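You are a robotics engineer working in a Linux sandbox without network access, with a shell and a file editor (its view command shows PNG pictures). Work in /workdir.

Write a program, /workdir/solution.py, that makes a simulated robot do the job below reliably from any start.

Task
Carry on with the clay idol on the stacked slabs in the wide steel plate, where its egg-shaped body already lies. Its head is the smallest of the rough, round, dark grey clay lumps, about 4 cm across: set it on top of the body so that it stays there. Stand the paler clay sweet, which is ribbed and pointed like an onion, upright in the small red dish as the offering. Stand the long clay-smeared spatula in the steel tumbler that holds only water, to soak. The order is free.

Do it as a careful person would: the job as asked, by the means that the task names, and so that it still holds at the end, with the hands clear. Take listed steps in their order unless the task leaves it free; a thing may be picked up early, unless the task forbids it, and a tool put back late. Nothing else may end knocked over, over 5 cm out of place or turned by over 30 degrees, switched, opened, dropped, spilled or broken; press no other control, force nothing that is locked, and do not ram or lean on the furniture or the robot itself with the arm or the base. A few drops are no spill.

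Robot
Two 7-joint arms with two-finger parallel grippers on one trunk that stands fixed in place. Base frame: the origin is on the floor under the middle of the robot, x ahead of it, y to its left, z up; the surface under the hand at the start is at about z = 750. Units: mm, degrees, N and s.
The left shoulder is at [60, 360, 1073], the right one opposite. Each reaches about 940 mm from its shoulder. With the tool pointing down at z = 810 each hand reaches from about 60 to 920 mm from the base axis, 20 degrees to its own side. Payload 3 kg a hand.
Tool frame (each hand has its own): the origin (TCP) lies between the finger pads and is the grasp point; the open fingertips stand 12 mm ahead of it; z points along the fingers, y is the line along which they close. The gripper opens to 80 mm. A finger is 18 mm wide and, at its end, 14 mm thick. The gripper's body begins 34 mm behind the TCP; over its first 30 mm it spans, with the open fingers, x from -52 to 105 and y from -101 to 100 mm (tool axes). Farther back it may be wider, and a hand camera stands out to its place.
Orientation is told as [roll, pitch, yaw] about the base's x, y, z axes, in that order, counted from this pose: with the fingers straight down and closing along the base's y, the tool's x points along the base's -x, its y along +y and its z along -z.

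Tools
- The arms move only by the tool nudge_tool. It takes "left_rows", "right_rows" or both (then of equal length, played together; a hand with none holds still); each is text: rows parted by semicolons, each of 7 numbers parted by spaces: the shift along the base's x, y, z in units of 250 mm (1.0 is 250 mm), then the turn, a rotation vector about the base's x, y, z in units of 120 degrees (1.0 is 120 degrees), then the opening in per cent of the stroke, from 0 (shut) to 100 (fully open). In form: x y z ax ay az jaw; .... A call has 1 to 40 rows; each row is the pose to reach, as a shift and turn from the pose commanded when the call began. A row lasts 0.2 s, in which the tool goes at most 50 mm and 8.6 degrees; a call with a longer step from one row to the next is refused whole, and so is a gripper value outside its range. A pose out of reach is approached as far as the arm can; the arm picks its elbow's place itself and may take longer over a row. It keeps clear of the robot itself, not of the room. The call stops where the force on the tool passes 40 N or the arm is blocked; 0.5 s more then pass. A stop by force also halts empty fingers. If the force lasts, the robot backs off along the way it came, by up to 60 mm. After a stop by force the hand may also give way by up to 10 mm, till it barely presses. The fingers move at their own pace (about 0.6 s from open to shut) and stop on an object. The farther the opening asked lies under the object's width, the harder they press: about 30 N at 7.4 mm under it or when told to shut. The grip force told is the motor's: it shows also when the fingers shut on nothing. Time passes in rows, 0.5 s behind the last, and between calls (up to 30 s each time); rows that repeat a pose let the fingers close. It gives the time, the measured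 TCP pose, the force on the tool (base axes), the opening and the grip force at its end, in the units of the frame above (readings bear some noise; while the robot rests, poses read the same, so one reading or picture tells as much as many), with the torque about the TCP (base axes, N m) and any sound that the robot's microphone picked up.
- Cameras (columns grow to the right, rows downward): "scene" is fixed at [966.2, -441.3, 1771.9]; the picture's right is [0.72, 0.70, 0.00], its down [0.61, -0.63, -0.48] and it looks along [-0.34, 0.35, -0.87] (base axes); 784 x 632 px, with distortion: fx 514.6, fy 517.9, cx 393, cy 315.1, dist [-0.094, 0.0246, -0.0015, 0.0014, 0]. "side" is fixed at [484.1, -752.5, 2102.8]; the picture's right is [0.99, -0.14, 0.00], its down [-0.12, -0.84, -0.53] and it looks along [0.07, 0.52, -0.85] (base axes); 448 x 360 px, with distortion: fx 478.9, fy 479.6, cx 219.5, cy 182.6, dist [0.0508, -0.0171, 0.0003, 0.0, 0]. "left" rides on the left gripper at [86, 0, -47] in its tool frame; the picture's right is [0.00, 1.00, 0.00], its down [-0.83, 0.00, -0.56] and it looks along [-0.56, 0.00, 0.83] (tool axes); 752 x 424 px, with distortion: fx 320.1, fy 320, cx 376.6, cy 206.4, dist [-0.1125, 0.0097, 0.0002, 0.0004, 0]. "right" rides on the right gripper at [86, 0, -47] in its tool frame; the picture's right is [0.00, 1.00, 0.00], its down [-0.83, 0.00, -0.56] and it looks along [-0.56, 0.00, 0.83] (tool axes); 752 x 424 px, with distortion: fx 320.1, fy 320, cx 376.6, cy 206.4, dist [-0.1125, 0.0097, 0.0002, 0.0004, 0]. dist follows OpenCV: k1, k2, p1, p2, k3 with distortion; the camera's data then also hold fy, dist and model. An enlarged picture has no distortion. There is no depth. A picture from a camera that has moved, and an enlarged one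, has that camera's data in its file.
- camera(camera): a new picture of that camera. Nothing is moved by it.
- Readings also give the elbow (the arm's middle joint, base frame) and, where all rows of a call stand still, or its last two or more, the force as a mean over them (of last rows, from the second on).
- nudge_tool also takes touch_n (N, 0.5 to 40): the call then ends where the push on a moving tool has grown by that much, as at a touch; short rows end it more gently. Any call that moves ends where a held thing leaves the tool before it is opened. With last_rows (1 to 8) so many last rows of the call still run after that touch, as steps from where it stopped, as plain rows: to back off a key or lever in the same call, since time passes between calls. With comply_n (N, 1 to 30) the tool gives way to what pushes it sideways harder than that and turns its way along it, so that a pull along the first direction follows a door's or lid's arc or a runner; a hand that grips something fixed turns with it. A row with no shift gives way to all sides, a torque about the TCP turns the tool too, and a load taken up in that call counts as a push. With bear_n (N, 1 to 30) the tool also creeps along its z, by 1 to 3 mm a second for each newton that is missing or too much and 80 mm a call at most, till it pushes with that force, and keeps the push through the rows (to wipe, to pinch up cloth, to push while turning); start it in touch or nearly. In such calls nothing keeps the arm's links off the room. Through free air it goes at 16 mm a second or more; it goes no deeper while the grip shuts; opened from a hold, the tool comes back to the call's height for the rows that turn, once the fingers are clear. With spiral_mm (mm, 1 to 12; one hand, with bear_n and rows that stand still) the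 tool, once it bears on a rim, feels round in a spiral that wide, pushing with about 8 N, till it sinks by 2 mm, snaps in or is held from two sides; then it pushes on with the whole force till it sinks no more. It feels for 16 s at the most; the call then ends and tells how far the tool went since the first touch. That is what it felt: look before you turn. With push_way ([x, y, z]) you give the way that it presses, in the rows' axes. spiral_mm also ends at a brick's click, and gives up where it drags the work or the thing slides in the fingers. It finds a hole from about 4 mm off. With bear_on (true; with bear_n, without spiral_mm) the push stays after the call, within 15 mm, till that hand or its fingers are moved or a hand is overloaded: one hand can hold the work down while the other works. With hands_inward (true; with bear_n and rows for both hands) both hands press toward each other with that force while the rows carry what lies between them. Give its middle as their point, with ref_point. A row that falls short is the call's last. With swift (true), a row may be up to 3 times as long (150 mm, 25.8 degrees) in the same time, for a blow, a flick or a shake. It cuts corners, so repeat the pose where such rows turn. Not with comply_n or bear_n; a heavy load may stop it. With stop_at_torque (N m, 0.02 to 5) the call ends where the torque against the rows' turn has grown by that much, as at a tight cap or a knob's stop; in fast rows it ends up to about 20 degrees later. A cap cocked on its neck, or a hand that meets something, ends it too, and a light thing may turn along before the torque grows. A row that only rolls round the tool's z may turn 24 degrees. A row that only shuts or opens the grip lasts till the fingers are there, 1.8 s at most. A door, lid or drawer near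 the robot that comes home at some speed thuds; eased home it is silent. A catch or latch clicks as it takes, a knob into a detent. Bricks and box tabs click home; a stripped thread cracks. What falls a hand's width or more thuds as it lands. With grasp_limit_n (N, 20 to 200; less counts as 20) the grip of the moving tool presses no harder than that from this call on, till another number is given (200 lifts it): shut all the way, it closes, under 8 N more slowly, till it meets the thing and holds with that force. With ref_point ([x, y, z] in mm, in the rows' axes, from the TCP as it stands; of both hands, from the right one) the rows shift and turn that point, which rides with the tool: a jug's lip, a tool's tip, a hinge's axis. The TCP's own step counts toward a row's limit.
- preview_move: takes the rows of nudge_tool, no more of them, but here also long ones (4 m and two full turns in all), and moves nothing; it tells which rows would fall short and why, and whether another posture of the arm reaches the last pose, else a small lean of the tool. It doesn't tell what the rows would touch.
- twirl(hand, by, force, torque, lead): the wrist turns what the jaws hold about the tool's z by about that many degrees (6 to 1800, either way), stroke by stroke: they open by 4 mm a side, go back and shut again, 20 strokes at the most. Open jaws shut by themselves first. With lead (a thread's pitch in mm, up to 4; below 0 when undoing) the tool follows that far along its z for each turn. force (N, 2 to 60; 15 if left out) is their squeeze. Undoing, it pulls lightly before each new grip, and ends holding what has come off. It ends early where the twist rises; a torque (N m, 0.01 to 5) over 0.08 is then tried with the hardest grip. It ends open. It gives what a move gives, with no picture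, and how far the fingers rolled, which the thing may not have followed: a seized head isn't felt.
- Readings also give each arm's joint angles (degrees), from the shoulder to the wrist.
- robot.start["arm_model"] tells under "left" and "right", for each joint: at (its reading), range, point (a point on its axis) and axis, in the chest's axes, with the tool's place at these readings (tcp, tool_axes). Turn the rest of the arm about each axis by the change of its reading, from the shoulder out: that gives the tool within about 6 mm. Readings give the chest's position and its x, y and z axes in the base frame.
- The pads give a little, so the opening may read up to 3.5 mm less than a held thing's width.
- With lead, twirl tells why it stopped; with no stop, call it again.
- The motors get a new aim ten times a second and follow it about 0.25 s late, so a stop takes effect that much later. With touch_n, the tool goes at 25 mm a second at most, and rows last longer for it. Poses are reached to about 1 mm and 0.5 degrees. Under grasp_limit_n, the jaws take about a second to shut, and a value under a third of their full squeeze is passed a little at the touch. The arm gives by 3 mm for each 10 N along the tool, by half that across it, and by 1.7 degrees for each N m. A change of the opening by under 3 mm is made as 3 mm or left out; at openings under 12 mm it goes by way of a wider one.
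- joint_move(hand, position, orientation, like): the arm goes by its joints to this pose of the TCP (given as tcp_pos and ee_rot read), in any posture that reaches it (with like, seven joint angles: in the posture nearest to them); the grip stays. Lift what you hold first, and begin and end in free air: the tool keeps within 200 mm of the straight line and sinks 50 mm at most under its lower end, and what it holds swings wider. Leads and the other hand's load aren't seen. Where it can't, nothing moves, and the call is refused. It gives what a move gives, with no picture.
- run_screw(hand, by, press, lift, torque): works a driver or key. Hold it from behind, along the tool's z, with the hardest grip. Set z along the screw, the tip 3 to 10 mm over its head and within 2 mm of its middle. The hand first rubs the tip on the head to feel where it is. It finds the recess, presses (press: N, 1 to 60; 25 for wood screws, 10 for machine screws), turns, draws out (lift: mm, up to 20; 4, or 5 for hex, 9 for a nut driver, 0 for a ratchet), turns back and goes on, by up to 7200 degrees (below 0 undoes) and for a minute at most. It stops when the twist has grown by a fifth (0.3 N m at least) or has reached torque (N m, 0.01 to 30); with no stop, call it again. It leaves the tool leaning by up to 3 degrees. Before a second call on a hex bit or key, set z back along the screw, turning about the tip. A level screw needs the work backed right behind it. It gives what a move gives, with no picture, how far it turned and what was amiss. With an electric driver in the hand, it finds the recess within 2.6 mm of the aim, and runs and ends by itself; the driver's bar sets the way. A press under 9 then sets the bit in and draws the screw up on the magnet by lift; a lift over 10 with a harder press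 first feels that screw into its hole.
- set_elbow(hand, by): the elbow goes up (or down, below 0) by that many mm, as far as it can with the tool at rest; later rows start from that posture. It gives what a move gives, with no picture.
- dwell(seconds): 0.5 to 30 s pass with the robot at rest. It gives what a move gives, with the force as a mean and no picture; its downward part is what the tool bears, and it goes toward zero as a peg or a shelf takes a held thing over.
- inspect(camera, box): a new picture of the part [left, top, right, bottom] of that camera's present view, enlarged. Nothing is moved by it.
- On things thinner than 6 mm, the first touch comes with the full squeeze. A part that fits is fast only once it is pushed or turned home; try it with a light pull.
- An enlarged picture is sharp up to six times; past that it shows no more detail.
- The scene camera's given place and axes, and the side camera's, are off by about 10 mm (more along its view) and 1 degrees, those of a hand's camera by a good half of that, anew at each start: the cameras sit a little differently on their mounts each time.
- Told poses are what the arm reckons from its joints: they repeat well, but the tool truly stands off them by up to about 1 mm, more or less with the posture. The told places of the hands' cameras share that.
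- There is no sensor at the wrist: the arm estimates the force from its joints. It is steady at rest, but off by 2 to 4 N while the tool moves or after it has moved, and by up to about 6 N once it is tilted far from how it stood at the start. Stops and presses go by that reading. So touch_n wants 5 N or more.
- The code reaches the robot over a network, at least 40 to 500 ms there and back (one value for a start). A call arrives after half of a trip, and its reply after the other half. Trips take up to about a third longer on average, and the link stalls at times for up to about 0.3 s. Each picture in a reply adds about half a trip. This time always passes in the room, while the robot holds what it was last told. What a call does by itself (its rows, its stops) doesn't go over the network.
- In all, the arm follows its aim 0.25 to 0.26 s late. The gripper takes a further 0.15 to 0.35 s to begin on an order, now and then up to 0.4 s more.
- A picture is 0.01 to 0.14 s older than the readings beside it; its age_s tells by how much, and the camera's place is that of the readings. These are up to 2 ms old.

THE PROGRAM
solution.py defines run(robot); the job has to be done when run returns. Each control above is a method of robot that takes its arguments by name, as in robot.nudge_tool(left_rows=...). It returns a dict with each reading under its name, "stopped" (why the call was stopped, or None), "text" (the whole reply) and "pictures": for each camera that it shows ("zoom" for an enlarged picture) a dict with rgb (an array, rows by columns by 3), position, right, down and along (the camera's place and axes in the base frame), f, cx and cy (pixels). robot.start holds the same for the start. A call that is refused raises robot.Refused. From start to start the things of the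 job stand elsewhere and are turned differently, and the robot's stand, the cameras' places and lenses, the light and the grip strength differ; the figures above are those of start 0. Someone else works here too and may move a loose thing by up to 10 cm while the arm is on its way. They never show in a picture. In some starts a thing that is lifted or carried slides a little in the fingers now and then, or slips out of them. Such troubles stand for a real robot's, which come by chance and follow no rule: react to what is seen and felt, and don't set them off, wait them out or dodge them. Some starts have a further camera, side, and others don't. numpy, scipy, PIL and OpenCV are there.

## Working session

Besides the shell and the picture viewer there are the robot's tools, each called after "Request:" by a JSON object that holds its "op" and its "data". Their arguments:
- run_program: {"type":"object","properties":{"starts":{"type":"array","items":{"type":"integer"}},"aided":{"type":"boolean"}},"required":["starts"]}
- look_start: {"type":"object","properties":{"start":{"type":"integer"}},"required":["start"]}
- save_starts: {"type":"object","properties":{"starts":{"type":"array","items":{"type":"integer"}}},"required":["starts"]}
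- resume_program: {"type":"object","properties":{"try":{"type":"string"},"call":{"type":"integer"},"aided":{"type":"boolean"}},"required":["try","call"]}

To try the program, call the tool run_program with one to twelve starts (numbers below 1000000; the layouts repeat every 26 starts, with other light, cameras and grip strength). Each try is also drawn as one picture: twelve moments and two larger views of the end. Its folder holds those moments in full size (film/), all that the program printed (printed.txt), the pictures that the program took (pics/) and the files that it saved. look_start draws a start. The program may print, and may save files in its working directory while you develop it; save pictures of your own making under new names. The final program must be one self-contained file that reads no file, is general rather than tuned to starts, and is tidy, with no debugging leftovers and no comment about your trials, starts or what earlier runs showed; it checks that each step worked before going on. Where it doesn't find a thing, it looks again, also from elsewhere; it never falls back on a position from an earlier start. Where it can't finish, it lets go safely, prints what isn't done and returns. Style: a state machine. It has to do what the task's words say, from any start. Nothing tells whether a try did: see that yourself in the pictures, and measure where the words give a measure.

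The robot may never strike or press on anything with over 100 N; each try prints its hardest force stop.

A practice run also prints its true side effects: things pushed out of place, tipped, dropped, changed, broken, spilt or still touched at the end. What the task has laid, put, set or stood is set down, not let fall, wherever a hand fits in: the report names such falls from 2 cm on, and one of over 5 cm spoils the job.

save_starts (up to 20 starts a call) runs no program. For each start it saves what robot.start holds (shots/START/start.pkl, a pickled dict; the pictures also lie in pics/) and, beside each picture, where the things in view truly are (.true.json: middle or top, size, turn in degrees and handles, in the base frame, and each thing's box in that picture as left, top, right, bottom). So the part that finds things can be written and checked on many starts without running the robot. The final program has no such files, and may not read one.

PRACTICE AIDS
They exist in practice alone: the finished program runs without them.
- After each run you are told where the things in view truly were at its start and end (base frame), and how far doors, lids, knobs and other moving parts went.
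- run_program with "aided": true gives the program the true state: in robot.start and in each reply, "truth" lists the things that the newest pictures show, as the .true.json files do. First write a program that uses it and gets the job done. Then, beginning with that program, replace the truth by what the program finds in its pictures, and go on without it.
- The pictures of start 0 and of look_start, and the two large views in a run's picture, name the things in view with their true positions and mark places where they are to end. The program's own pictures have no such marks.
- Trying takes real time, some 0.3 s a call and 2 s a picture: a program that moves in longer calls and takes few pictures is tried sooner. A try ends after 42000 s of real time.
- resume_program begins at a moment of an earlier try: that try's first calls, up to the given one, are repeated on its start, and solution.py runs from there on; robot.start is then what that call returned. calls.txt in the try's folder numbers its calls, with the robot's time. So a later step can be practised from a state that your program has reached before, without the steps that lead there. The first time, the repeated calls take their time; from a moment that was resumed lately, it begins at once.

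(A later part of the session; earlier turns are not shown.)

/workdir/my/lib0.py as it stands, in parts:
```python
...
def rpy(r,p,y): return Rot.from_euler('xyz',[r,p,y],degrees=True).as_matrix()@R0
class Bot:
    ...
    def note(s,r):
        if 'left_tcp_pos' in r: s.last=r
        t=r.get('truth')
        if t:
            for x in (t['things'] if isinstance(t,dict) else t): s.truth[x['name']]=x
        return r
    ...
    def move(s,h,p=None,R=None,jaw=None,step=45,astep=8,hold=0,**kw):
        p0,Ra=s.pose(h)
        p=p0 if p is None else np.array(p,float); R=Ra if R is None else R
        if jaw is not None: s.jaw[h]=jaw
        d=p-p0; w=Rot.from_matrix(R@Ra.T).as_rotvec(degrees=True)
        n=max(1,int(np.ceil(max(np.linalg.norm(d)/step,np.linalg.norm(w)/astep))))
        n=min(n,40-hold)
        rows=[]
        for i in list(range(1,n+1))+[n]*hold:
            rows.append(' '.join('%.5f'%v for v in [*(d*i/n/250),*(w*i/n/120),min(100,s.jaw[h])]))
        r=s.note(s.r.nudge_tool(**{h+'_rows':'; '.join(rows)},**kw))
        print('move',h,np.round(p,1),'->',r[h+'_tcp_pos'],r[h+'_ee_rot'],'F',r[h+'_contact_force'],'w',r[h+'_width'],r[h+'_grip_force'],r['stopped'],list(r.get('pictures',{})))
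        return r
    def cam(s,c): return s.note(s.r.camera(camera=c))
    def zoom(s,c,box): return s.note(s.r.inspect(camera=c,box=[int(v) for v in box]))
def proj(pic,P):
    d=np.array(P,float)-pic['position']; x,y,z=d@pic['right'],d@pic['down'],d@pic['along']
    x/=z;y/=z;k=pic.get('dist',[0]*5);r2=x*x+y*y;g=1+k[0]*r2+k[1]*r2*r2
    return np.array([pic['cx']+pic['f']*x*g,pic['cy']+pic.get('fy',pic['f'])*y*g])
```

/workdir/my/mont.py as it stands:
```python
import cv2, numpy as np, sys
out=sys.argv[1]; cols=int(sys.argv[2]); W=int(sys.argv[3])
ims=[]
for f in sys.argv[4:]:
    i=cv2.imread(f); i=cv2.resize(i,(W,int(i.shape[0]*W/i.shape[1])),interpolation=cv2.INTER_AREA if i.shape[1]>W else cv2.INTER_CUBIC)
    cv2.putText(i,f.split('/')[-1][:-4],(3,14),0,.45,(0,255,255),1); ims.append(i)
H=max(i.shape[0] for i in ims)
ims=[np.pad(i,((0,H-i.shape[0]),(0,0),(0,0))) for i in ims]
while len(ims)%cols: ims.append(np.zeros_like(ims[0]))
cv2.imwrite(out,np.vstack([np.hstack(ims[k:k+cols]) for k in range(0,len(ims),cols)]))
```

View /workdir/my/a.png

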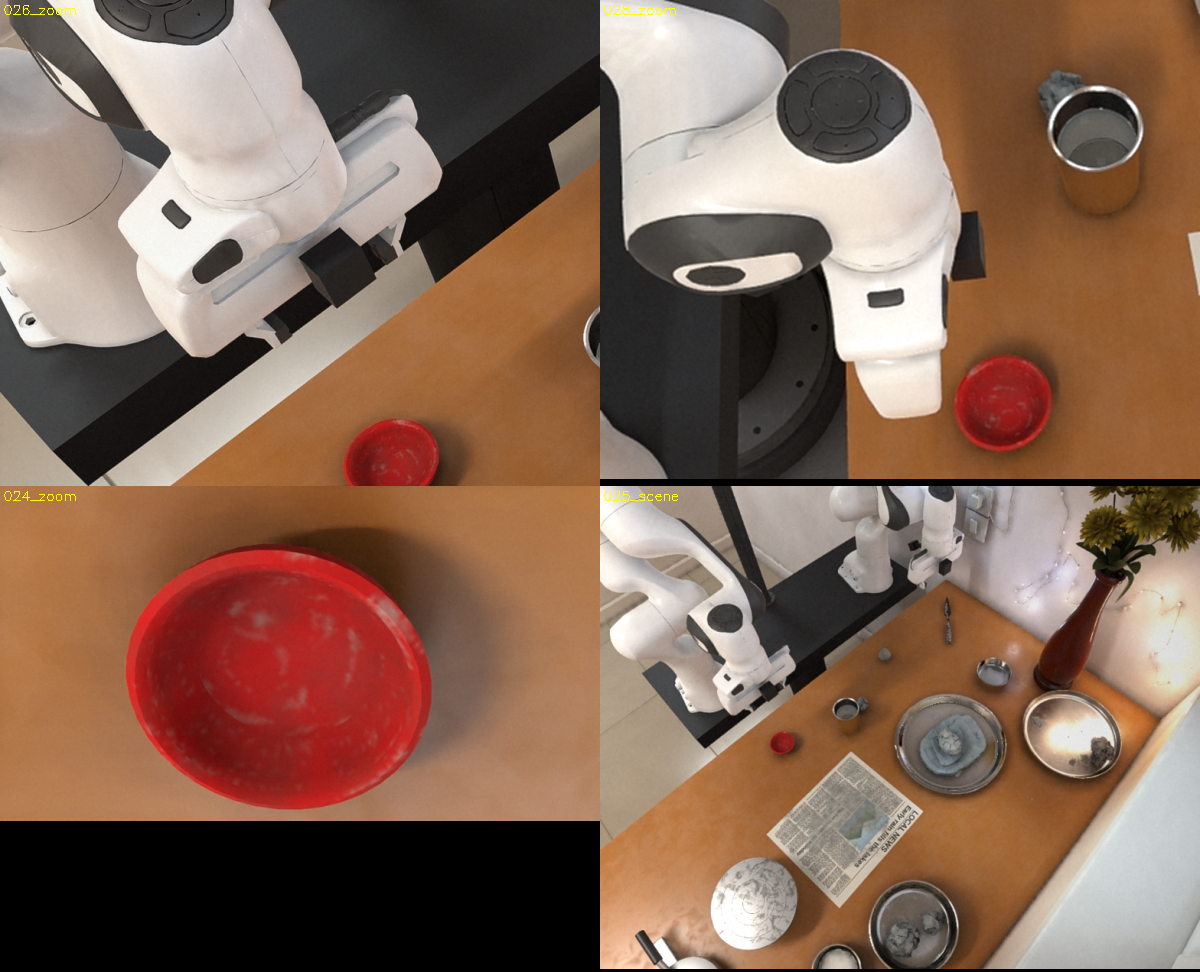

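```bash
cd /workdir; sed -i "s/r\['stopped'\],list(r.get('pictures',{})))/r['stopped'],'q',r[h+'_joint angles'],r[h+'_elbow'])/" my/lib0.py
cat > my/e2.py <<'E'
def run(robot):
    b=Bot(robot)
    T=b.truth
    h='left'
    def tell(*names):
        for n in names: print('   ',{k:v for k,v in T[n].items() if k!='box'})
    def snap():
        b.cam(h); b.zoom(h,[250,220,502,424]); tell('small stock lump','clay ball')
    def scene(P,c='scene'):
        pic=b.cam(c)['pictures'][c]; u=proj(pic,P); b.zoom(c,[u[0]-50,u[1]-40,u[0]+50,u[1]+40])
    c=np.array(T['small stock lump']['centre']); body=np.array(T['clay ball']['centre'])
    R=rpy(0,0,0)
    b.move('right',[450,-400,1080],R)
    b.move(h,[c[0],c[1],930],R,jaw=75)
    b.move(h,[c[0],c[1],769],R,step=25)
    snap()
    b.move(h,jaw=0,hold=6,grasp_limit_n=20)
    snap()
    b.move(h,[c[0],c[1],900],R,step=25)
    snap()
    b.move(h,[body[0],body[1],880],R,step=35)
    b.move(h,[body[0],body[1],845],R,step=15)
    snap()
    for z in (840,838,836,834,832,830,828):
        r=b.move(h,[body[0],body[1],z],R,hold=2)
        if r[h+'_contact_force'][2]>4: break
    snap(); scene(body+[0,0,30])
    b.move(h,jaw=70,hold=4)
    snap()
    b.move(h,[body[0],body[1],930],R,step=15)
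    snap()
    robot.dwell(seconds=5)
    snap(); scene(body+[0,0,30])
    r=b.note(robot.joint_move(hand=h,position=[400,200,1000],orientation=[0,0,0],like=[30,-20,-5,130,0,70,20]))
    print(r['text'])
E
cat my/lib0.py my/e2.py > solution.py
```

```text
(no output)
```

Request:
{"op": "run_program", "data": {"starts": [7], "aided": true}}

```text
start 7: the program ran to its end; ended at 41 s after 35 calls; force stops 0; side effects: none; picture: runs/004_start7/film.png
truly, at the start (base frame, mm): small stock lump middle [445.0, -70.0, 766.0]; clay ball middle [730.0, 6.0, 797.0]; dry clay modak middle [364.0, 281.0, 772.0], turned 30.0 degrees; red diya top [481.0, -225.0, 756.0], turned 51.0 degrees; clay spatula middle [467.0, 386.0, 765.0], turned 72.0 degrees; rinsing tumbler middle [295.0, -66.0, 799.0], turned -35.0 degrees; string lights lead middle [428.0, 535.0, 1170.0]; string lights plug middle [350.0, 535.0, 1110.0], turned 0.0 degrees; red lamp dish middle [481.0, -225.0, 762.0], turned 51.0 degrees; newspaper sheet middle [675.0, -345.0, 750.0], its own corners [[532.0, -192.0, 750.0], [548.0, -512.0, 751.0], [818.0, -498.0, 750.0], [801.0, -178.0, 751.0]], 100% lying open; yellow flower bunch middle [809.0, 421.0, 1105.0], turned -90.0 degrees; small steel bowl middle [668.0, 298.0, 768.0], turned -90.0 degrees; small clay slab middle [730.0, 6.0, 774.0]; tall vase middle [809.0, 438.0, 963.0], turned -90.0 degrees; large clay slab middle [732.0, 24.0, 761.0]; wide steel plate middle [721.0, 25.0, 759.0], turned -90.0 degrees
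truly, at the end (base frame, mm): small stock lump middle [730.0, 4.0, 834.0]; clay ball middle [730.0, 6.0, 796.0]; dry clay modak middle [364.0, 281.0, 772.0], turned 30.0 degrees; red diya top [481.0, -225.0, 756.0], turned 51.0 degrees; clay spatula middle [467.0, 386.0, 765.0], turned 72.0 degrees; rinsing tumbler middle [295.0, -66.0, 799.0], turned -35.0 degrees; string lights plug middle [350.0, 535.0, 1110.0], turned 0.0 degrees; red lamp dish middle [481.0, -225.0, 762.0], turned 51.0 degrees; small steel bowl middle [668.0, 298.0, 768.0], turned -90.0 degrees; string lights lead middle [428.0, 535.0, 1170.0]; newspaper sheet middle [675.0, -345.0, 750.0], its own corners [[532.0, -192.0, 750.0], [548.0, -512.0, 751.0], [818.0, -498.0, 750.0], [801.0, -178.0, 751.0]], 100% lying open; wheel head middle [680.0, -625.0, 815.0], turned to 0.0 degrees (shut 0.0, open 360.0); wide steel plate middle [721.0, 25.0, 759.0], turned -90.0 degrees; small clay slab middle [730.0, 6.0, 774.0]; large clay slab middle [732.0, 24.0, 761.0]
truly, parts that move: wheel head turns from 0 (shut) to 360 (open) degrees: 0 at the start, 0 to 0 on the way, 0 at the end
1, 68.8, -14.9, 57.1, 34.7] [344.9, 245.9, 1184.0]
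    {'name': 'small stock lump', 'centre': [730.0, 4.0, 833.0], 'corners': [[750.0, 12.0, 827.0], [708.0, 17.0, 833.0], [712.0, -6.0, 829.0], [750.0, -9.0, 837.0]], 'top_z': 854.0}
    {'name': 'clay ball', 'centre': [730.0, 6.0, 796.0], 'corners': [[760.0, 18.0, 793.0], [700.0, 27.0, 793.0], [697.0, -6.0, 798.0], [766.0, -12.0, 798.0]], 'top_z': 816.0}
move left [730.1   5.2 836. ] -> [730.1, 5.2, 836.4] [0.0, 0.1, 0.0] F [-2.5, 1.7, 2.1] w 55.6 0.1 None q [17.9, 55.9, 15.1, 68.7, -14.8, 57.3, 34.6] [344.9, 245.9, 1184.0]
    {'name': 'small stock lump', 'centre': [730.0, 4.0, 834.0], 'corners': [[750.0, 13.0, 828.0], [709.0, 17.0, 835.0], [712.0, -6.0, 839.0], [750.0, -9.0, 837.0]], 'top_z': 855.0}
    {'name': 'clay ball', 'centre': [730.0, 6.0, 796.0], 'corners': [[760.0, 19.0, 794.0], [700.0, 27.0, 793.0], [697.0, -6.0, 799.0], [766.0, -12.0, 798.0]], 'top_z': 817.0}
move left [730.   6. 930.] -> [729.1, 6.2, 926.2] [0.0, 0.1, 0.0] F [0.8, 0.0, -2.6] w 55.6 0.1 None q [17.4, 48.4, 15.9, 68.5, -13.0, 64.9, 33.8] [328.9, 252.1, 1224.0]
    {'name': 'small stock lump', 'centre': [730.0, 4.0, 834.0], 'corners': [[750.0, 13.0, 828.0], [709.0, 17.0, 835.0], [712.0, -6.0, 839.0], [750.0, -9.0, 837.0]], 'top_z': 855.0}
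    {'name': 'clay ball', 'centre': [730.0, 6.0, 796.0], 'corners': [[760.0, 19.0, 794.0], [700.0, 27.0, 793.0], [697.0, -6.0, 799.0], [766.0, -12.0, 798.0]], 'top_z': 817.0}
    {'name': 'small stock lump', 'centre': [730.0, 4.0, 834.0], 'corners': [[750.0, 13.0, 828.0], [709.0, 17.0, 835.0], [712.0, -6.0, 839.0], [750.0, -9.0, 837.0]], 'top_z': 855.0}
    {'name': 'clay ball', 'centre': [730.0, 6.0, 796.0], 'corners': [[760.0, 19.0, 794.0], [700.0, 27.0, 793.0], [697.0, -6.0, 799.0], [766.0, -12.0, 798.0]], 'top_z': 817.0}
t: 41.0
left_tcp_pos: [399.8, 200.1, 1000.0]
left_ee_rot: [-0.2, -0.2, -0.2]
left_contact_force: [-1.5, -0.3, 0.8]
left_torque: [-0.03, -0.18, 0.04]
left_width: 55.6
left_grip_force: 0.0
left_joint angles: [7.3, -26.1, 18.3, 155.4, 10.6, 49.8, 16.9]
left_elbow: [-12.1, 343.1, 1391.0]
right_tcp_pos: [450.9, -399.9, 1080.0]
right_ee_rot: [0.0, 0.0, 0.1]
right_contact_force: [0.6, -1.2, 1.1]
right_torque: [0.01, -0.04, 0.09]
right_width: 80.1
right_grip_force: 0.1
right_joint angles: [0.2, -27.8, -5.5, 145.1, -2.9, 62.6, -3.4]
right_elbow: [-14.0, -367.9, 1390.9]
chest position: [-0.1, -0.0, 1073.0]
chest axes: [[1.0, 0.0001, 0.0], [-0.0001, 1.0, 0.0001], [0.0, -0.0001, 1.0]]
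```

```bash
cd /workdir; cat runs/004_start7/printed.txt | grep -v "clay ball" | cut -c1-220 | head -24; P=runs/004_start7/pics; python3 my/mont.py my/a.png 3 500 $(ls $P/*zoom.png | sed -n '1,9p')
```

```text
move right [ 450. -400. 1080.] -> [451.1, -399.8, 1079.8] [0.0, 0.0, 0.1] F [0.6, 0.2, 0.3] w 80.1 0.1 None q [0.2, -27.7, -5.5, 145.1, -2.9, 62.5, -3.4] [-14.0, -368.0, 1391.2]
move left [445. -70. 930.] -> [444.6, -69.3, 930.2] [0.0, 0.0, 0.0] F [-2.5, -1.7, -0.7] w 60.1 0.1 None q [23.1, 16.8, 25.7, 120.7, -10.3, 44.5, 55.2] [196.1, 263.0, 1353.9]
move left [445. -70. 769.] -> [445.6, -70.8, 769.2] [0.0, 0.0, 0.0] F [-1.5, 0.6, 1.3] w 60.1 0.1 None q [30.1, 36.5, 16.7, 118.5, -21.4, 27.8, 62.8] [266.0, 212.9, 1279.9]
    {'name': 'small stock lump', 'centre': [445.0, -70.0, 766.0], 'corners': [[465.0, -82.0, 771.0], [456.0, -50.0, 769.0], [425.0, -56.0, 766.0], [438.0, -91.0, 772.0]], 'top_z': 785.0}
move left [445.6 -70.8 769.2] -> [445.2, -71.3, 769.9] [-0.1, -0.1, 0.0] F [-1.5, 0.7, 4.3] w 29.9 17.3 None q [30.1, 36.3, 16.7, 118.7, -21.4, 27.7, 62.9] [265.1, 213.8, 1281.0]
    {'name': 'small stock lump', 'centre': [445.0, -72.0, 767.0], 'corners': [[463.0, -64.0, 762.0], [424.0, -58.0, 767.0], [428.0, -84.0, 764.0], [465.0, -86.0, 771.0]], 'top_z': 788.0}
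move left [445. -70. 900.] -> [445.0, -69.4, 899.2] [0.0, 0.1, 0.0] F [-0.6, -0.2, 0.8] w 26.5 17.8 None q [25.0, 20.1, 23.4, 121.2, -12.0, 40.9, 56.3] [209.0, 254.0, 1343.9]
    {'name': 'small stock lump', 'centre': [444.0, -70.0, 896.0], 'corners': [[464.0, -62.0, 890.0], [423.0, -57.0, 896.0], [427.0, -81.0, 901.0], [465.0, -83.0, 900.0]], 'top_z': 917.0}
move left [730.   6. 880.] -> [730.1, 6.0, 879.9] [0.0, 0.1, 0.0] F [-2.9, 0.1, 0.2] w 25.7 17.1 None q [17.2, 52.0, 16.0, 69.1, -14.3, 60.8, 34.3] [338.0, 250.1, 1204.9]
move left [730.   6. 845.] -> [730.1, 5.8, 844.8] [0.0, 0.0, 0.0] F [-1.3, 0.5, 1.7] w 25.7 17.9 None q [17.7, 54.9, 15.3, 69.1, -14.8, 57.8, 34.6] [343.0, 247.0, 1189.0]
    {'name': 'small stock lump', 'centre': [729.0, 5.0, 842.0], 'corners': [[749.0, 13.0, 836.0], [708.0, 18.0, 842.0], [712.0, -5.0, 838.0], [750.0, -8.0, 846.0]], 'top_z': 863.0}
move left [730.   6. 840.] -> [730.0, 6.2, 840.9] [0.0, 0.1, 0.0] F [-1.4, 1.4, 1.1] w 25.7 17.0 None q [17.7, 55.3, 15.2, 69.1, -14.8, 57.5, 34.6] [344.0, 247.0, 1187.0]
move left [730.   6. 838.] -> [730.2, 6.2, 837.6] [0.0, 0.1, 0.0] F [-2.0, 0.4, 2.0] w 25.7 17.6 None q [17.8, 55.7, 15.1, 69.0, -14.8, 57.3, 34.6] [345.0, 246.0, 1186.0]
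move left [730.   6. 836.] -> [730.1, 6.2, 837.3] [0.0, -0.4, 0.0] F [-1.2, 0.8, 3.4] w 25.7 17.1 None q [17.8, 55.4, 15.0, 69.6, -15.0, 56.5, 34.8] [344.0, 246.0, 1187.0]
move left [730.   6. 834.] -> [730.1, 5.2, 836.0] [0.0, 0.0, 0.0] F [-2.6, 2.5, 7.7] w 25.7 17.2 None q [17.9, 55.9, 15.1, 68.8, -14.9, 57.1, 34.7] [344.9, 245.9, 1184.0]
    {'name': 'small stock lump', 'centre': [730.0, 4.0, 833.0], 'corners': [[750.0, 12.0, 827.0], [708.0, 17.0, 833.0], [712.0, -6.0, 829.0], [750.0, -9.0, 837.0]], 'top_z': 854.0}
move left [730.1   5.2 836. ] -> [730.1, 5.2, 836.4] [0.0, 0.1, 0.0] F [-2.5, 1.7, 2.1] w 55.6 0.1 None q [17.9, 55.9, 15.1, 68.7, -14.8, 57.3, 34.6] [344.9, 245.9, 1184.0]
    {'name': 'small stock lump', 'centre': [730.0, 4.0, 834.0], 'corners': [[750.0, 13.0, 828.0], [709.0, 17.0, 835.0], [712.0, -6.0, 839.0], [750.0, -9.0, 837.0]], 'top_z': 855.0}
move left [730.   6. 930.] -> [729.1, 6.2, 926.2] [0.0, 0.1, 0.0] F [0.8, 0.0, -2.6] w 55.6 0.1 None q [17.4, 48.4, 15.9, 68.5, -13.0, 64.9, 33.8] [328.9, 252.1, 1224.0]
    {'name': 'small stock lump', 'centre': [730.0, 4.0, 834.0], 'corners': [[750.0, 13.0, 828.0], [709.0, 17.0, 835.0], [712.0, -6.0, 839.0], [750.0, -9.0, 837.0]], 'top_z': 855.0}
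    {'name': 'small stock lump', 'centre': [730.0, 4.0, 834.0], 'corners': [[750.0, 13.0, 828.0], [709.0, 17.0, 835.0], [712.0, -6.0, 839.0], [750.0, -9.0, 837.0]], 'top_z': 855.0}
t: 41.0
left_tcp_pos: [399.8, 200.1, 1000.0]
left_ee_rot: [-0.2, -0.2, -0.2]
```

View /workdir/my/a.png

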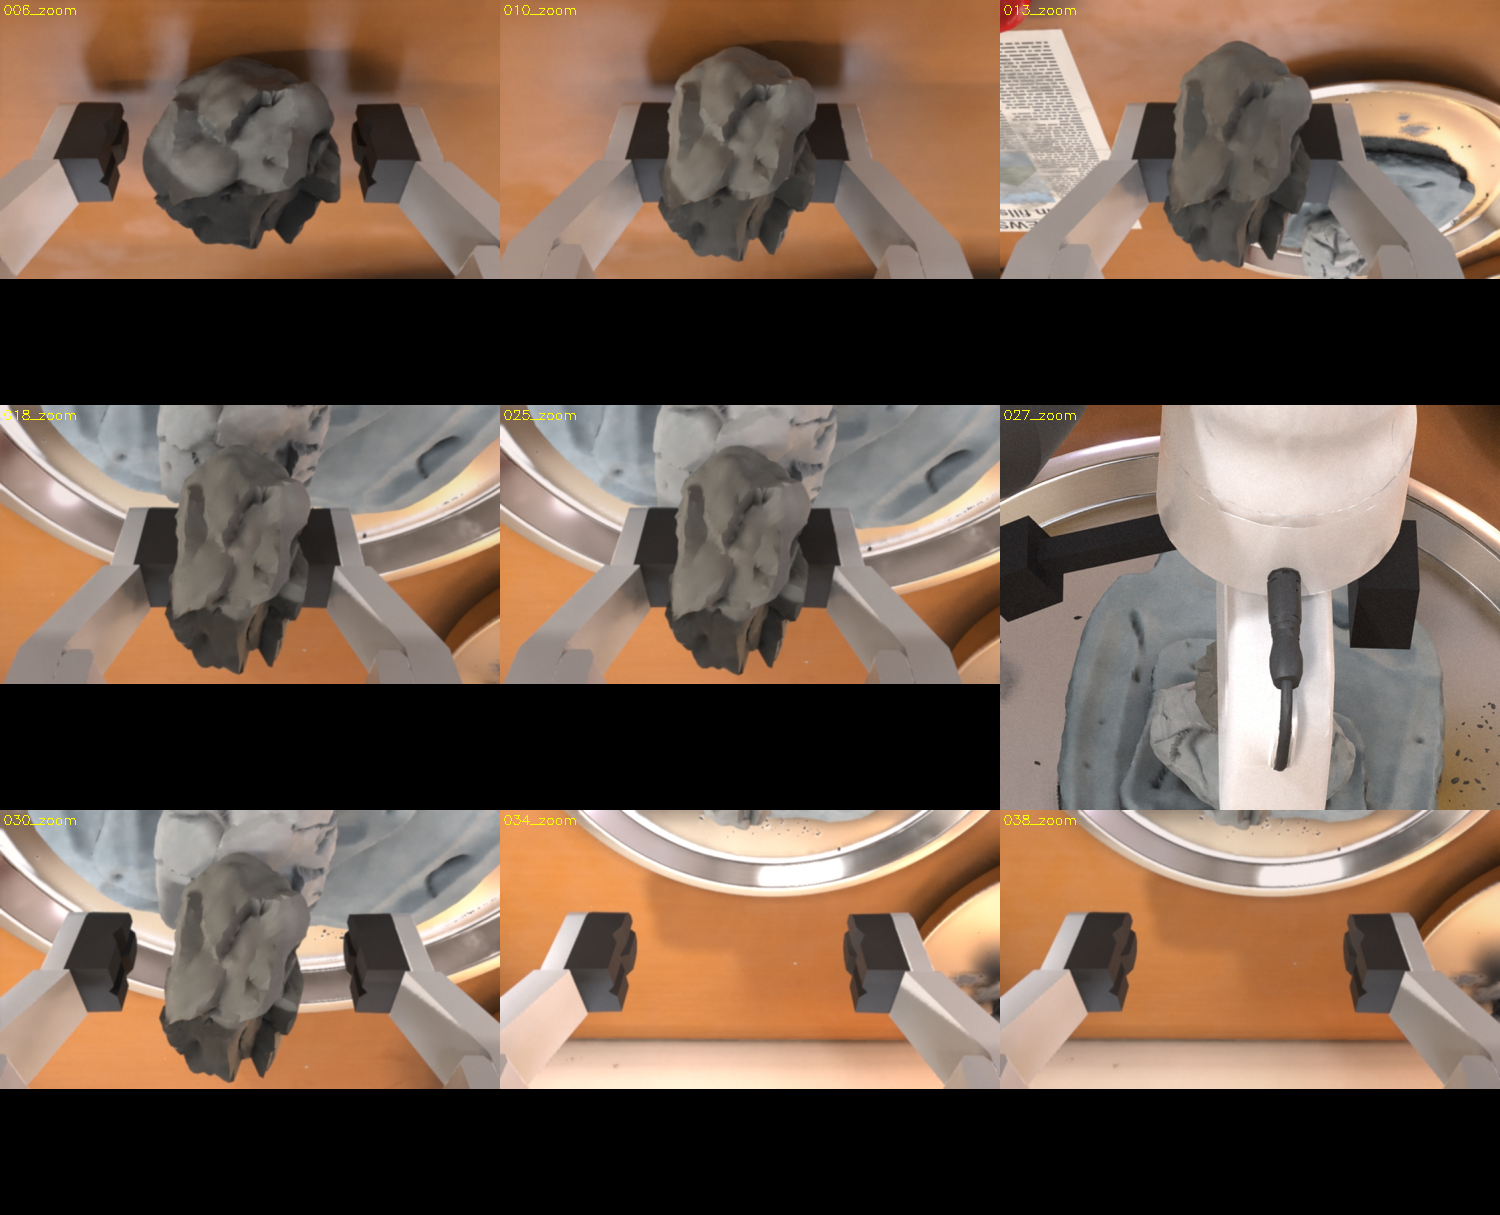

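```bash
cd /workdir; cat > my/kin0.py <<'E'
import numpy as np
from scipy.spatial.transform import Rotation as Rot
def skew(a): return np.array([[0,-a[2],a[1]],[a[2],0,-a[0]],[-a[1],a[0],0]])
class Chain:
    def __init__(s,start,h):
        m=start['arm_model'][h]; c=np.array(start['chest position'])
        s.at=np.radians(m['at']); s.lim=np.radians(m['range']); s.P=np.array(m['point'])+c
        s.A=np.array(m['axis']); s.A/=np.linalg.norm(s.A,axis=1)[:,None]
        s.tcp=np.array(m['tcp'])+c; s.Rt=np.array(m['tool_axes']).T
        s.K=[skew(a) for a in s.A]; s.K2=[k@k for k in s.K]
    def fk(s,q):
        R=np.eye(3); t=np.zeros(3); P=[];A=[]
        for i in range(7):
            P.append(R@s.P[i]+t); A.append(R@s.A[i])
            d=q[i]-s.at[i]; Ri=np.eye(3)+np.sin(d)*s.K[i]+(1-np.cos(d))*s.K2[i]
            t=t+R@(s.P[i]-Ri@s.P[i]); R=R@Ri
        return R@s.tcp+t,R@s.Rt,np.array(P),np.array(A)
    def ik(s,q,p,Rg,W=None,it=30):
        q=q.copy(); W=np.ones(7) if W is None else W
        for _ in range(it):
            pc,Rc,P,A=s.fk(q)
            e=np.r_[(p-pc)/1000,Rot.from_matrix(Rg@Rc.T).as_rotvec()]
            if np.abs(e).max()<1e-5: break
            J=np.vstack([np.cross(A,(pc-P)/1000).T,A.T])
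            dq=W*(J.T@np.linalg.solve((J*W)@J.T+1e-5*np.eye(6),e))
            q+=dq*min(1,.3/np.abs(dq).max())
        return q
E
python3 - <<'E'
import sys; sys.path.insert(0,'/workdir/my')
from kin0 import *; from lib0 import rpy
import pickle
np.set_printoptions(precision=1,suppress=True)
st=pickle.load(open('/workdir/shots/7/start.pkl','rb'))
c=Chain(st,'left'); q=c.at.copy(); p=c.tcp
for tgt,qt in [([445,-70,930],[23.1, 16.8, 25.7, 120.7, -10.3, 44.5, 55.2]),([445,-70,769],[30.1, 36.5, 16.7, 118.5, -21.4, 27.8, 62.8]),([445,-70,900],[25.0, 20.1, 23.4, 121.2, -12.0, 40.9, 56.3]),([730,6,880],[17.2, 52.0, 16.0, 69.1, -14.3, 60.8, 34.3])]:
    tgt=np.array(tgt,float)
    for a in np.linspace(0,1,30): q=c.ik(q,p+(tgt-p)*a,rpy(0,0,0))
    print(np.degrees(q),qt,c.fk(np.radians(qt))[0]); p=tgt; q=np.radians(qt)
c=Chain(st,'right'); q=c.at.copy(); p=c.tcp; tgt=np.array([450,-400,1080.])
for a in np.linspace(0,1,30): q=c.ik(q,p+(tgt-p)*a,rpy(0,0,0))
print(np.degrees(q),[0.2, -27.7, -5.5, 145.1, -2.9, 62.5, -3.4])
for s in range(0,40,4):
    st=pickle.load(open(f'/workdir/shots/{s}/start.pkl','rb')); print(st['left_joint angles'],st['right_joint angles'])
E
```

```text
[ 23.1  17.   25.8 120.5 -10.4  44.6  55.3] [23.1, 16.8, 25.7, 120.7, -10.3, 44.5, 55.2] [444.5 -69.3 930.3]
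[ 29.6  36.5  17.1 118.7 -22.1  27.8  63.2] [30.1, 36.5, 16.7, 118.5, -21.4, 27.8, 62.8] [445.6 -71.1 769.3]
[ 24.5  20.2  24.  121.1 -12.3  41.1  56.6] [25.0, 20.1, 23.4, 121.2, -12.0, 40.9, 56.3] [445.4 -68.8 899. ]
[ 17.4  51.8  15.7  69.4 -14.1  60.6  34.3] [17.2, 52.0, 16.0, 69.1, -14.3, 60.8, 34.3] [730.7   6.3 880.3]
[  0.4 -28.   -5.7 145.3  -3.   62.6  -3.3] [0.2, -27.7, -5.5, 145.1, -2.9, 62.5, -3.4]
[9.0, -1.5, 5.0, 116.1, 0.1, 65.4, 13.9] [8.5, -6.8, 5.7, 124.4, 0.8, 62.4, 13.9]
[17.2, -9.2, 6.2, 120.8, 1.1, 68.5, 23.0] [6.3, -21.0, 5.0, 131.0, 1.9, 70.1, 10.3]
[4.3, -8.0, 3.5, 128.6, 0.5, 59.3, 7.4] [5.3, -8.6, 3.5, 118.4, 0.6, 70.2, 8.6]
[6.2, -8.7, 5.9, 122.4, 1.0, 66.3, 11.7] [7.6, -19.8, 5.9, 129.1, 2.1, 70.7, 12.3]
[-0.5, -12.6, -1.1, 124.4, -0.2, 68.1, -1.4] [13.7, -12.6, 6.7, 123.2, 1.6, 69.4, 19.7]
[11.7, -8.0, 7.1, 123.7, 1.1, 64.3, 18.2] [17.3, -9.7, 5.4, 121.5, 1.1, 68.2, 22.3]
[10.4, -20.8, 7.9, 129.2, 2.9, 71.4, 16.8] [6.0, -5.7, 5.2, 114.2, 0.6, 71.5, 11.0]
[10.0, 11.5, 4.8, 96.5, -1.0, 72.0, 15.0] [12.2, -11.1, 6.5, 129.9, 1.4, 61.2, 18.0]
[15.7, -14.1, 7.8, 126.0, 2.0, 68.0, 22.5] [5.6, -18.9, 6.0, 140.2, 2.2, 58.6, 10.0]
[11.5, -14.3, 7.5, 130.9, 2.1, 63.3, 17.8] [21.0, -5.6, 5.3, 115.6, 0.6, 70.0, 26.2]
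```

```bash
cd /workdir; python3 - <<'E'
import sys; sys.path.insert(0,'/workdir/my')
from kin0 import *; from lib0 import rpy
import pickle
np.set_printoptions(precision=2,suppress=True)
st=pickle.load(open('/workdir/shots/0/start.pkl','rb'))
c=Chain(st,'left'); q=c.at.copy(); p=c.tcp; y0=0
for tgt,yw in [([350.2, 380.5, 933.6],0),([349.3, 353.1, 928.8],-3.2)]:
    tgt=np.array(tgt,float)
    for a in np.linspace(0,1,30): q=c.ik(q,p+(tgt-p)*a,rpy(0,0,y0+(yw-y0)*a))
    pc,R,P,A=c.fk(q); print(np.degrees(q),'E',P[3],'W',P[5],'a6',A[5],'bulge',P[5]+130*A[5]); p=tgt
E
cat > my/e3.py <<'E'
def run(robot):
    b=Bot(robot)
    T=b.truth
    h='right'
    def tell(*names):
        for n in names: print('   ',{k:v for k,v in T[n].items() if k!='box'})
    def snap(*n):
        b.cam(h); b.zoom(h,[230,240,520,424]); tell(*n)
    ch=Chain(robot.start,'left')
    q=ch.ik(np.radians([-30,-20,60,130,0,70,20]),np.array([450,300,1050.]),rpy(0,0,0))
    r=b.note(robot.joint_move(hand='left',position=[450,300,1050],orientation=[0,0,0],like=[float(v) for v in np.degrees(q)]))
    print(np.round(np.degrees(q),1),r['left_joint angles'],r['t'])
    b.move('left',[450,330,1080])
    R=rpy(0,0,0)
    c=np.array(T['dry clay modak']['centre']); d=np.array(T['red diya']['top'])
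    b.move(h,[c[0],c[1],930],R,jaw=75)
    b.move(h,[c[0],c[1],767],R,step=25,hold=2)
    snap('dry clay modak')
    for w in (44,41,38,35,32):
        r=b.move(h,jaw=w/.8,hold=3,grasp_limit_n=20)
        if r[h+'_grip_force']>12: break
    snap('dry clay modak')
    b.move(h,[c[0],c[1],900],R,step=25)
    snap('dry clay modak')
    b.move(h,[d[0],d[1],900],R,step=35)
    b.move(h,[d[0]+4,d[1],790],R,step=25)
    r=b.move(h,[d[0]+4,d[1],760],R,step=2,touch_n=5)
    snap('dry clay modak','red lamp dish')
    b.move(h,jaw=44/.8,hold=3)
    snap('dry clay modak','red lamp dish')
    b.move(h,[d[0],d[1],930],R,step=25)
    snap('dry clay modak','red lamp dish')
    c=np.array(T['small stock lump']['centre']); body=np.array(T['clay ball']['centre'])
    b.move(h,[c[0],c[1],930],R,jaw=75)
    b.move(h,[c[0],c[1],769],R,step=25,hold=2)
    for w in (50,47,44,41,38,35,32):
        r=b.move(h,jaw=w/.8,hold=3,grasp_limit_n=20)
        if r[h+'_grip_force']>6: break
    snap('small stock lump')
    b.move(h,[c[0],c[1],900],R,step=25)
    snap('small stock lump')
    b.move(h,[body[0],body[1]+7,880],R,step=35)
    b.move(h,[body[0],body[1]+7,845],R,step=15)
    r=b.move(h,[body[0],body[1]+7,820],R,step=2,touch_n=5)
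    snap('small stock lump','clay ball')
    b.move(h,jaw=70,hold=4)
    b.move(h,[body[0]-30,body[1],900],R,step=15)
    robot.dwell(seconds=10)
    snap('small stock lump','clay ball')
E
cat my/lib0.py my/kin0.py my/e3.py > solution.py
```

```text
[ -0.14 -33.89  -5.21 173.74  -4.5   40.13  -1.03] E [ -47.98  366.91 1381.19] W [ 262.16  378.95 1140.57] a6 [-0.02  1.   -0.  ] bulge [ 259.84  508.93 1140.57]
[  3.72 -33.27  -3.22 174.28  -2.8   38.98   0.  ] E [ -43.9   371.08 1382.46] W [ 261.38  358.04 1135.77] a6 [ 0.06  1.   -0.  ] bulge [ 268.65  487.84 1135.77]
```

Request:
{"op": "run_program", "data": {"starts": [11], "aided": true}}

```text
start 11: the program ran to its end; ended at 76 s after 50 calls; force stops 1, the hardest at 148 N; side effects: none; picture: runs/005_start11/film.png
truly, at the start (base frame, mm): small stock lump middle [445.0, -70.0, 766.0]; clay ball middle [730.0, 6.0, 797.0]; dry clay modak middle [352.0, 108.0, 772.0], turned -60.0 degrees; red diya top [390.0, -527.0, 756.0], turned 28.0 degrees; clay spatula middle [417.0, 299.0, 765.0], turned 141.0 degrees; rinsing tumbler middle [495.0, -137.0, 799.0], turned 87.0 degrees; yellow flower bunch middle [809.0, 421.0, 1105.0], turned -90.0 degrees; small steel bowl middle [668.0, 298.0, 768.0], turned -90.0 degrees; tall vase middle [809.0, 438.0, 963.0], turned -90.0 degrees; small clay slab middle [730.0, 6.0, 774.0]; large clay slab middle [732.0, 24.0, 761.0]; wide steel plate middle [721.0, 25.0, 759.0], turned -90.0 degrees; newspaper sheet middle [675.0, -345.0, 750.0], its own corners [[532.0, -192.0, 750.0], [548.0, -512.0, 751.0], [818.0, -498.0, 750.0], [801.0, -178.0, 751.0]], 100% lying open; clay scrap middle [868.0, 259.0, 757.0]; string lights lead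 middle [428.0, 535.0, 1170.0]; string lights plug middle [350.0, 535.0, 1110.0], turned 0.0 degrees
truly, at the end (base frame, mm): small stock lump middle [445.0, -70.0, 766.0]; clay ball middle [730.0, 6.0, 796.0]; dry clay modak middle [395.0, -527.0, 778.0], turned -61.0 degrees; red diya top [390.0, -527.0, 756.0], turned 28.0 degrees; clay spatula middle [417.0, 299.0, 765.0], turned 141.0 degrees; rinsing tumbler middle [495.0, -137.0, 799.0], turned 87.0 degrees; small clay slab middle [730.0, 6.0, 774.0]; large clay slab middle [732.0, 24.0, 761.0]; wide steel plate middle [721.0, 25.0, 759.0], turned -90.0 degrees; string lights plug middle [350.0, 535.0, 1110.0], turned 0.0 degrees; string lights lead middle [428.0, 535.0, 1170.0]; socket switch middle [350.0, 533.0, 1022.0], turned to 8.0 degrees (shut -8.0, open 8.0); small steel bowl middle [668.0, 298.0, 768.0], turned -90.0 degrees; clay scrap middle [868.0, 259.0, 757.0]; newspaper sheet middle [675.0, -345.0, 750.0], its own corners [[532.0, -192.0, 750.0], [548.0, -512.0, 751.0], [818.0, -498.0, 750.0], [801.0, -178.0, 751.0]], 100% lying open; yellow flower bunch middle [809.0, 421.0, 1105.0], turned -90.0 degrees
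truly, parts that move: socket switch turns from -8 (shut) to 8 (open) degrees: 8 at the start, 8 to 8 on the way, 8 at the end; left table drawer slides from 0 (shut) to 320 (open) mm: 0 at the start, 0 to 0 on the way, 0 at the end; wheel head turns from 0 (shut) to 360 (open) degrees: 0 at the start, 0 to 0 on the way, 0 at the end
6.0, 1346.0]
move right [445.4 -69.2 812.6] -> [445.4, -69.2, 812.6] [0.0, 0.0, 0.1] F [-0.7, -0.7, -0.4] w 32.3 0.1 None q [21.9, 19.0, 13.4, 140.0, -11.6, 21.9, 45.3] [218.0, -276.0, 1346.0]
    {'name': 'small stock lump', 'centre': [445.0, -70.0, 766.0], 'corners': [[465.0, -82.0, 771.0], [456.0, -50.0, 769.0], [425.0, -56.0, 766.0], [438.0, -91.0, 772.0]], 'top_z': 785.0}
move right [445. -70. 900.] -> [444.3, -70.1, 899.9] [0.1, 0.0, 0.1] F [-1.0, -0.9, -1.0] w 32.3 0.1 None q [19.1, 5.5, 17.7, 140.9, -2.9, 33.8, 39.0] [155.1, -301.2, 1379.8]
    {'name': 'small stock lump', 'centre': [445.0, -70.0, 766.0], 'corners': [[465.0, -82.0, 771.0], [456.0, -50.0, 769.0], [425.0, -56.0, 766.0], [438.0, -91.0, 772.0]], 'top_z': 785.0}
move right [730.  13. 880.] -> [730.6, 13.1, 880.0] [0.0, 0.2, 0.2] F [-1.4, -0.6, -1.0] w 32.3 0.2 None q [22.3, 53.9, 10.8, 64.6, -9.8, 62.5, 33.1] [333.9, -230.9, 1194.0]
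move right [730.  13. 845.] -> [730.0, 13.3, 844.8] [0.0, 0.0, -0.3] F [-0.4, -1.0, 0.2] w 32.3 0.0 None q [22.6, 56.5, 10.3, 65.3, -10.0, 59.0, 33.8] [338.8, -228.2, 1180.0]
move right [730.  13. 820.] -> [730.4, 12.8, 826.7] [-0.1, -0.2, 0.0] F [-0.4, 0.5, 2.0] w 32.4 0.3 stopped in row 13 (right hand): the force on the tool changed by as much as was asked; the commanded pose now lies on the row's line, as far along as the tool got q [22.7, 58.2, 10.0, 65.0, -10.2, 57.5, 33.6] [342.1, -226.0, 1171.0]
    {'name': 'small stock lump', 'centre': [445.0, -70.0, 766.0], 'corners': [[465.0, -82.0, 771.0], [456.0, -50.0, 769.0], [425.0, -56.0, 766.0], [438.0, -91.0, 772.0]], 'top_z': 785.0}
    {'name': 'clay ball', 'centre': [730.0, 6.0, 796.0], 'corners': [[760.0, 19.0, 793.0], [700.0, 27.0, 794.0], [698.0, -6.0, 799.0], [766.0, -12.0, 798.0]], 'top_z': 817.0}
move right [730.4  12.8 826.7] -> [730.3, 12.7, 826.7] [-0.1, -0.1, 0.0] F [-0.5, 0.8, 0.7] w 56.3 0.0 None q [22.7, 58.2, 10.0, 65.1, -10.2, 57.5, 33.6] [341.8, -227.1, 1171.1]
move right [700.   6. 900.] -> [699.3, 6.1, 899.0] [-0.1, -0.1, 0.0] F [-0.7, 0.1, -0.2] w 56.3 0.0 None q [21.8, 44.8, 11.0, 77.9, -9.3, 58.0, 34.6] [314.0, -240.9, 1240.0]
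    {'name': 'small stock lump', 'centre': [445.0, -70.0, 766.0], 'corners': [[465.0, -82.0, 771.0], [456.0, -50.0, 769.0], [425.0, -56.0, 766.0], [438.0, -91.0, 772.0]], 'top_z': 785.0}
    {'name': 'clay ball', 'centre': [730.0, 6.0, 796.0], 'corners': [[766.0, 10.0, 794.0], [700.0, 27.0, 794.0], [697.0, -6.0, 799.0], [761.0, -15.0, 794.0]], 'top_z': 817.0}
```

```bash
cd /workdir; cat runs/005_start11/printed.txt | sed 's/ q \[.*//; s/the commanded pose.*//' | cut -c1-200 | head -27; P=runs/005_start11/pics; python3 my/mont.py my/a.png 3 500 $(ls $P/*zoom.png | sed -n '1,6p')
```

```text
[-23.7 -29.6  30.8 147.5  17.   59.7  -5.1] [-24.6, -29.9, 31.5, 147.4, 17.6, 59.9, -5.5] 2.0
move left [ 450.  330. 1080.] -> [450.2, 329.0, 1080.5] [-0.1, 0.0, 0.1] F [-1.2, -0.6, -0.7] w 80.0 0.0 None
move right [352. 108. 930.] -> [351.9, 108.7, 929.8] [-0.2, 0.0, -0.1] F [-0.1, -0.8, 0.5] w 60.0 0.1 None
move right [352. 108. 767.] -> [352.0, 108.0, 766.6] [0.0, 0.0, 0.0] F [-1.2, -1.2, -0.7] w 60.0 0.0 None
    {'name': 'dry clay modak', 'centre': [352.0, 108.0, 772.0], 'size': [39.0, 39.0, 45.0], 'yaw': -60.0, 'tilt': 0, 'foot_top_z': [750.0, 795.0]}
move right [352.  108.  766.6] -> [352.1, 107.9, 766.8] [0.0, 0.0, 0.0] F [-1.2, -1.3, -0.7] w 43.6 0.2 None
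move right [352.1 107.9 766.8] -> [352.1, 107.9, 766.8] [0.0, 0.0, 0.0] F [-1.3, -1.3, -0.7] w 40.6 0.1 None
move right [352.1 107.9 766.8] -> [352.1, 107.9, 766.8] [0.0, 0.0, 0.0] F [-1.3, -1.4, -0.7] w 37.6 0.0 None
move right [352.1 107.9 766.8] -> [352.1, 108.0, 766.8] [0.0, 0.0, 0.0] F [-1.3, -1.2, -0.7] w 36.2 16.8 None
    {'name': 'dry clay modak', 'centre': [352.0, 108.0, 773.0], 'size': [39.0, 39.0, 45.0], 'yaw': -61.0, 'tilt': 0, 'foot_top_z': [750.0, 795.0]}
move right [352. 108. 900.] -> [351.7, 107.6, 900.1] [0.1, -0.1, 0.0] F [-0.7, -0.3, -1.2] w 36.2 16.1 None
    {'name': 'dry clay modak', 'centre': [351.0, 108.0, 906.0], 'size': [39.0, 39.0, 45.0], 'yaw': -61.0, 'tilt': 0, 'foot_top_z': [883.0, 928.0]}
move right [ 390. -527.  900.] -> [389.7, -526.6, 900.3] [0.1, 0.0, 0.2] F [0.3, 0.8, -1.2] w 36.2 16.3 None
move right [ 394. -527.  790.] -> [394.7, -527.0, 789.9] [0.1, 0.0, 0.2] F [-0.5, 0.4, -0.1] w 36.2 16.4 None
move right [ 394. -527.  760.] -> [394.7, -527.3, 786.4] [0.1, 0.0, 0.2] F [-0.8, 0.2, 0.2] w 36.2 15.9 stopped in row 4 (right hand): the force on the tool changed by as much as was asked; 
    {'name': 'dry clay modak', 'centre': [395.0, -527.0, 792.0], 'size': [39.0, 39.0, 45.0], 'yaw': -61.0, 'tilt': 0, 'foot_top_z': [769.0, 814.0]}
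    {'name': 'red lamp dish', 'centre': [390.0, -527.0, 762.0], 'size': [72.0, 68.0, 24.0], 'yaw': 29.0, 'tilt': 0, 'foot_top_z': [750.0, 774.0]}
move right [ 394.7 -527.3  786.4] -> [394.7, -527.3, 786.4] [0.0, 0.0, -0.1] F [-1.1, -0.4, 1.0] w 44.2 0.0 None
    {'name': 'dry clay modak', 'centre': [395.0, -527.0, 779.0], 'size': [39.0, 39.0, 45.0], 'yaw': -61.0, 'tilt': 0, 'foot_top_z': [756.0, 801.0]}
    {'name': 'red lamp dish', 'centre': [390.0, -527.0, 762.0], 'size': [72.0, 68.0, 24.0], 'yaw': 28.0, 'tilt': 0, 'foot_top_z': [750.0, 774.0]}
move right [ 390. -527.  930.] -> [389.7, -526.7, 929.6] [0.0, 0.0, -0.2] F [-0.4, -0.2, -1.6] w 44.2 0.0 None
    {'name': 'dry clay modak', 'centre': [395.0, -527.0, 778.0], 'size': [39.0, 39.0, 45.0], 'yaw': -61.0, 'tilt': 0, 'foot_top_z': [756.0, 801.0]}
    {'name': 'red lamp dish', 'centre': [390.0, -527.0, 762.0], 'size': [72.0, 68.0, 24.0], 'yaw': 28.0, 'tilt': 0, 'foot_top_z': [750.0, 774.0]}
move right [445. -70. 930.] -> [445.2, -70.5, 930.2] [0.1, 0.0, 0.2] F [-1.2, -1.7, -2.0] w 60.2 0.1 None
move right [445. -70. 769.] -> [445.2, -69.9, 812.5] [0.0, 0.0, 0.1] F [-0.7, -0.5, 0.2] w 60.2 0.1 stopped in row 7 (right hand): the force on the tool passed its limit at 148 N (the readings are fro
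move right [445.2 -69.9 812.5] -> [445.4, -69.2, 812.6] [0.0, 0.0, 0.2] F [-0.8, -0.8, -0.2] w 50.3 0.1 None
move right [445.4 -69.2 812.6] -> [445.4, -69.2, 812.6] [0.0, 0.0, 0.1] F [-0.8, -0.9, -0.3] w 47.3 0.1 None
```

View /workdir/my/a.png

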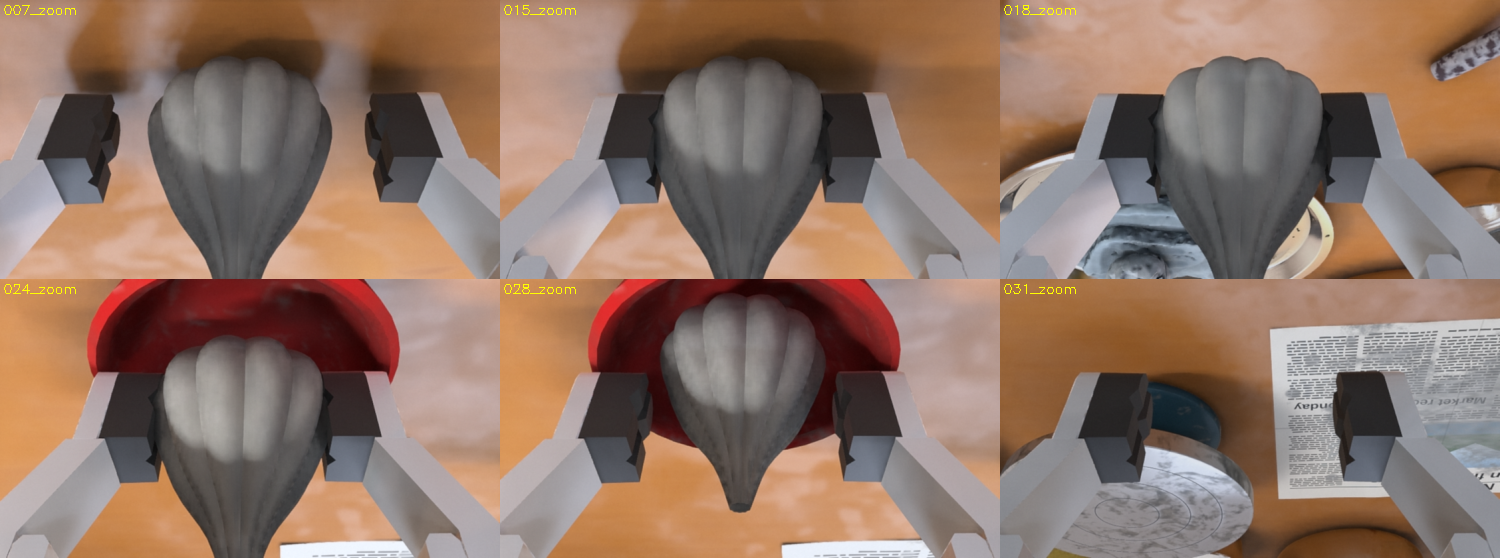

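```bash
cd /workdir; cat > my/camu.py <<'E'
import numpy as np, cv2, json, pickle
def load(path):
    d=json.load(open(path+'.json')); d={k:(np.array(v) if isinstance(v,list) else v) for k,v in d.items()}
    d['rgb']=cv2.imread(path+'.png')[:,:,::-1].copy(); return d
def ray(p,uv):
    K=np.array([[p['f'],0,p['cx']],[0,p.get('fy',p['f']),p['cy']],[0,0,1]])
    n=cv2.undistortPoints(np.array([[uv]],float),K,np.array(p.get('dist',np.zeros(5)),float))[0,0]
    d=n[0]*p['right']+n[1]*p['down']+p['along']; return d/np.linalg.norm(d)
def tri(obs):
    A=np.zeros((3,3));b=np.zeros(3)
    for p,uv in obs:
        d=ray(p,uv);M=np.eye(3)-np.outer(d,d);A+=M;b+=M@p['position']
    return np.linalg.solve(A,b)
def onz(p,uv,z):
    d=ray(p,uv); return p['position']+d*(z-p['position'][2])/d[2]
E
python3 - <<'E'
import sys; sys.path.insert(0,'/workdir/my')
from camu import *
np.set_printoptions(precision=0,suppress=True)
S={s:load(f'/workdir/shots/{s}/pics/000_scene') for s in range(40)}
print('mast foot',tri([(S[3],(160,238)),(S[8],(281,130)),(S[6],(93,258))]))
def plane(p,a,b): n=np.cross(ray(p,a),ray(p,b)); return n/np.linalg.norm(n)
n1=plane(S[3],(160,238),(120,113)); n2=plane(S[8],(281,130),(258,0)); d=np.cross(n1,n2); print('dir',100*d/np.linalg.norm(d))
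print('stand corners',[onz(S[1],u,740) for u in [(28,288),(119,368),(393,157),(313,122)]])
print('table corner',onz(S[1],(440,152),750),onz(S[1],(738,272),750), onz(S[6],(360,153),750),onz(S[6],(716,212),750))
L=load('/workdir/runs/003_start0/pics/002_left'); print([onz(L,u,750) for u in [(611,13),(530,290),(200,20)]])
E
python3 my/mont.py my/a.png 2 700 shots/31/pics/000_scene.png shots/24/pics/000_scene.png
```

```text
mast foot [-166.    8.  744.]
dir [-10.   6.  99.]
stand corners [array([-220., -523.,  740.]), array([ 173., -507.,  740.]), array([127., 464., 740.]), array([-217.,  466.,  740.])]
table corner [230. 563. 750.] [1104.  598.  750.] [280. 521. 750.] [1167.  540.  750.]
[array([265., 537., 750.]), array([534., 549., 750.]), array([273., 262., 750.])]
```

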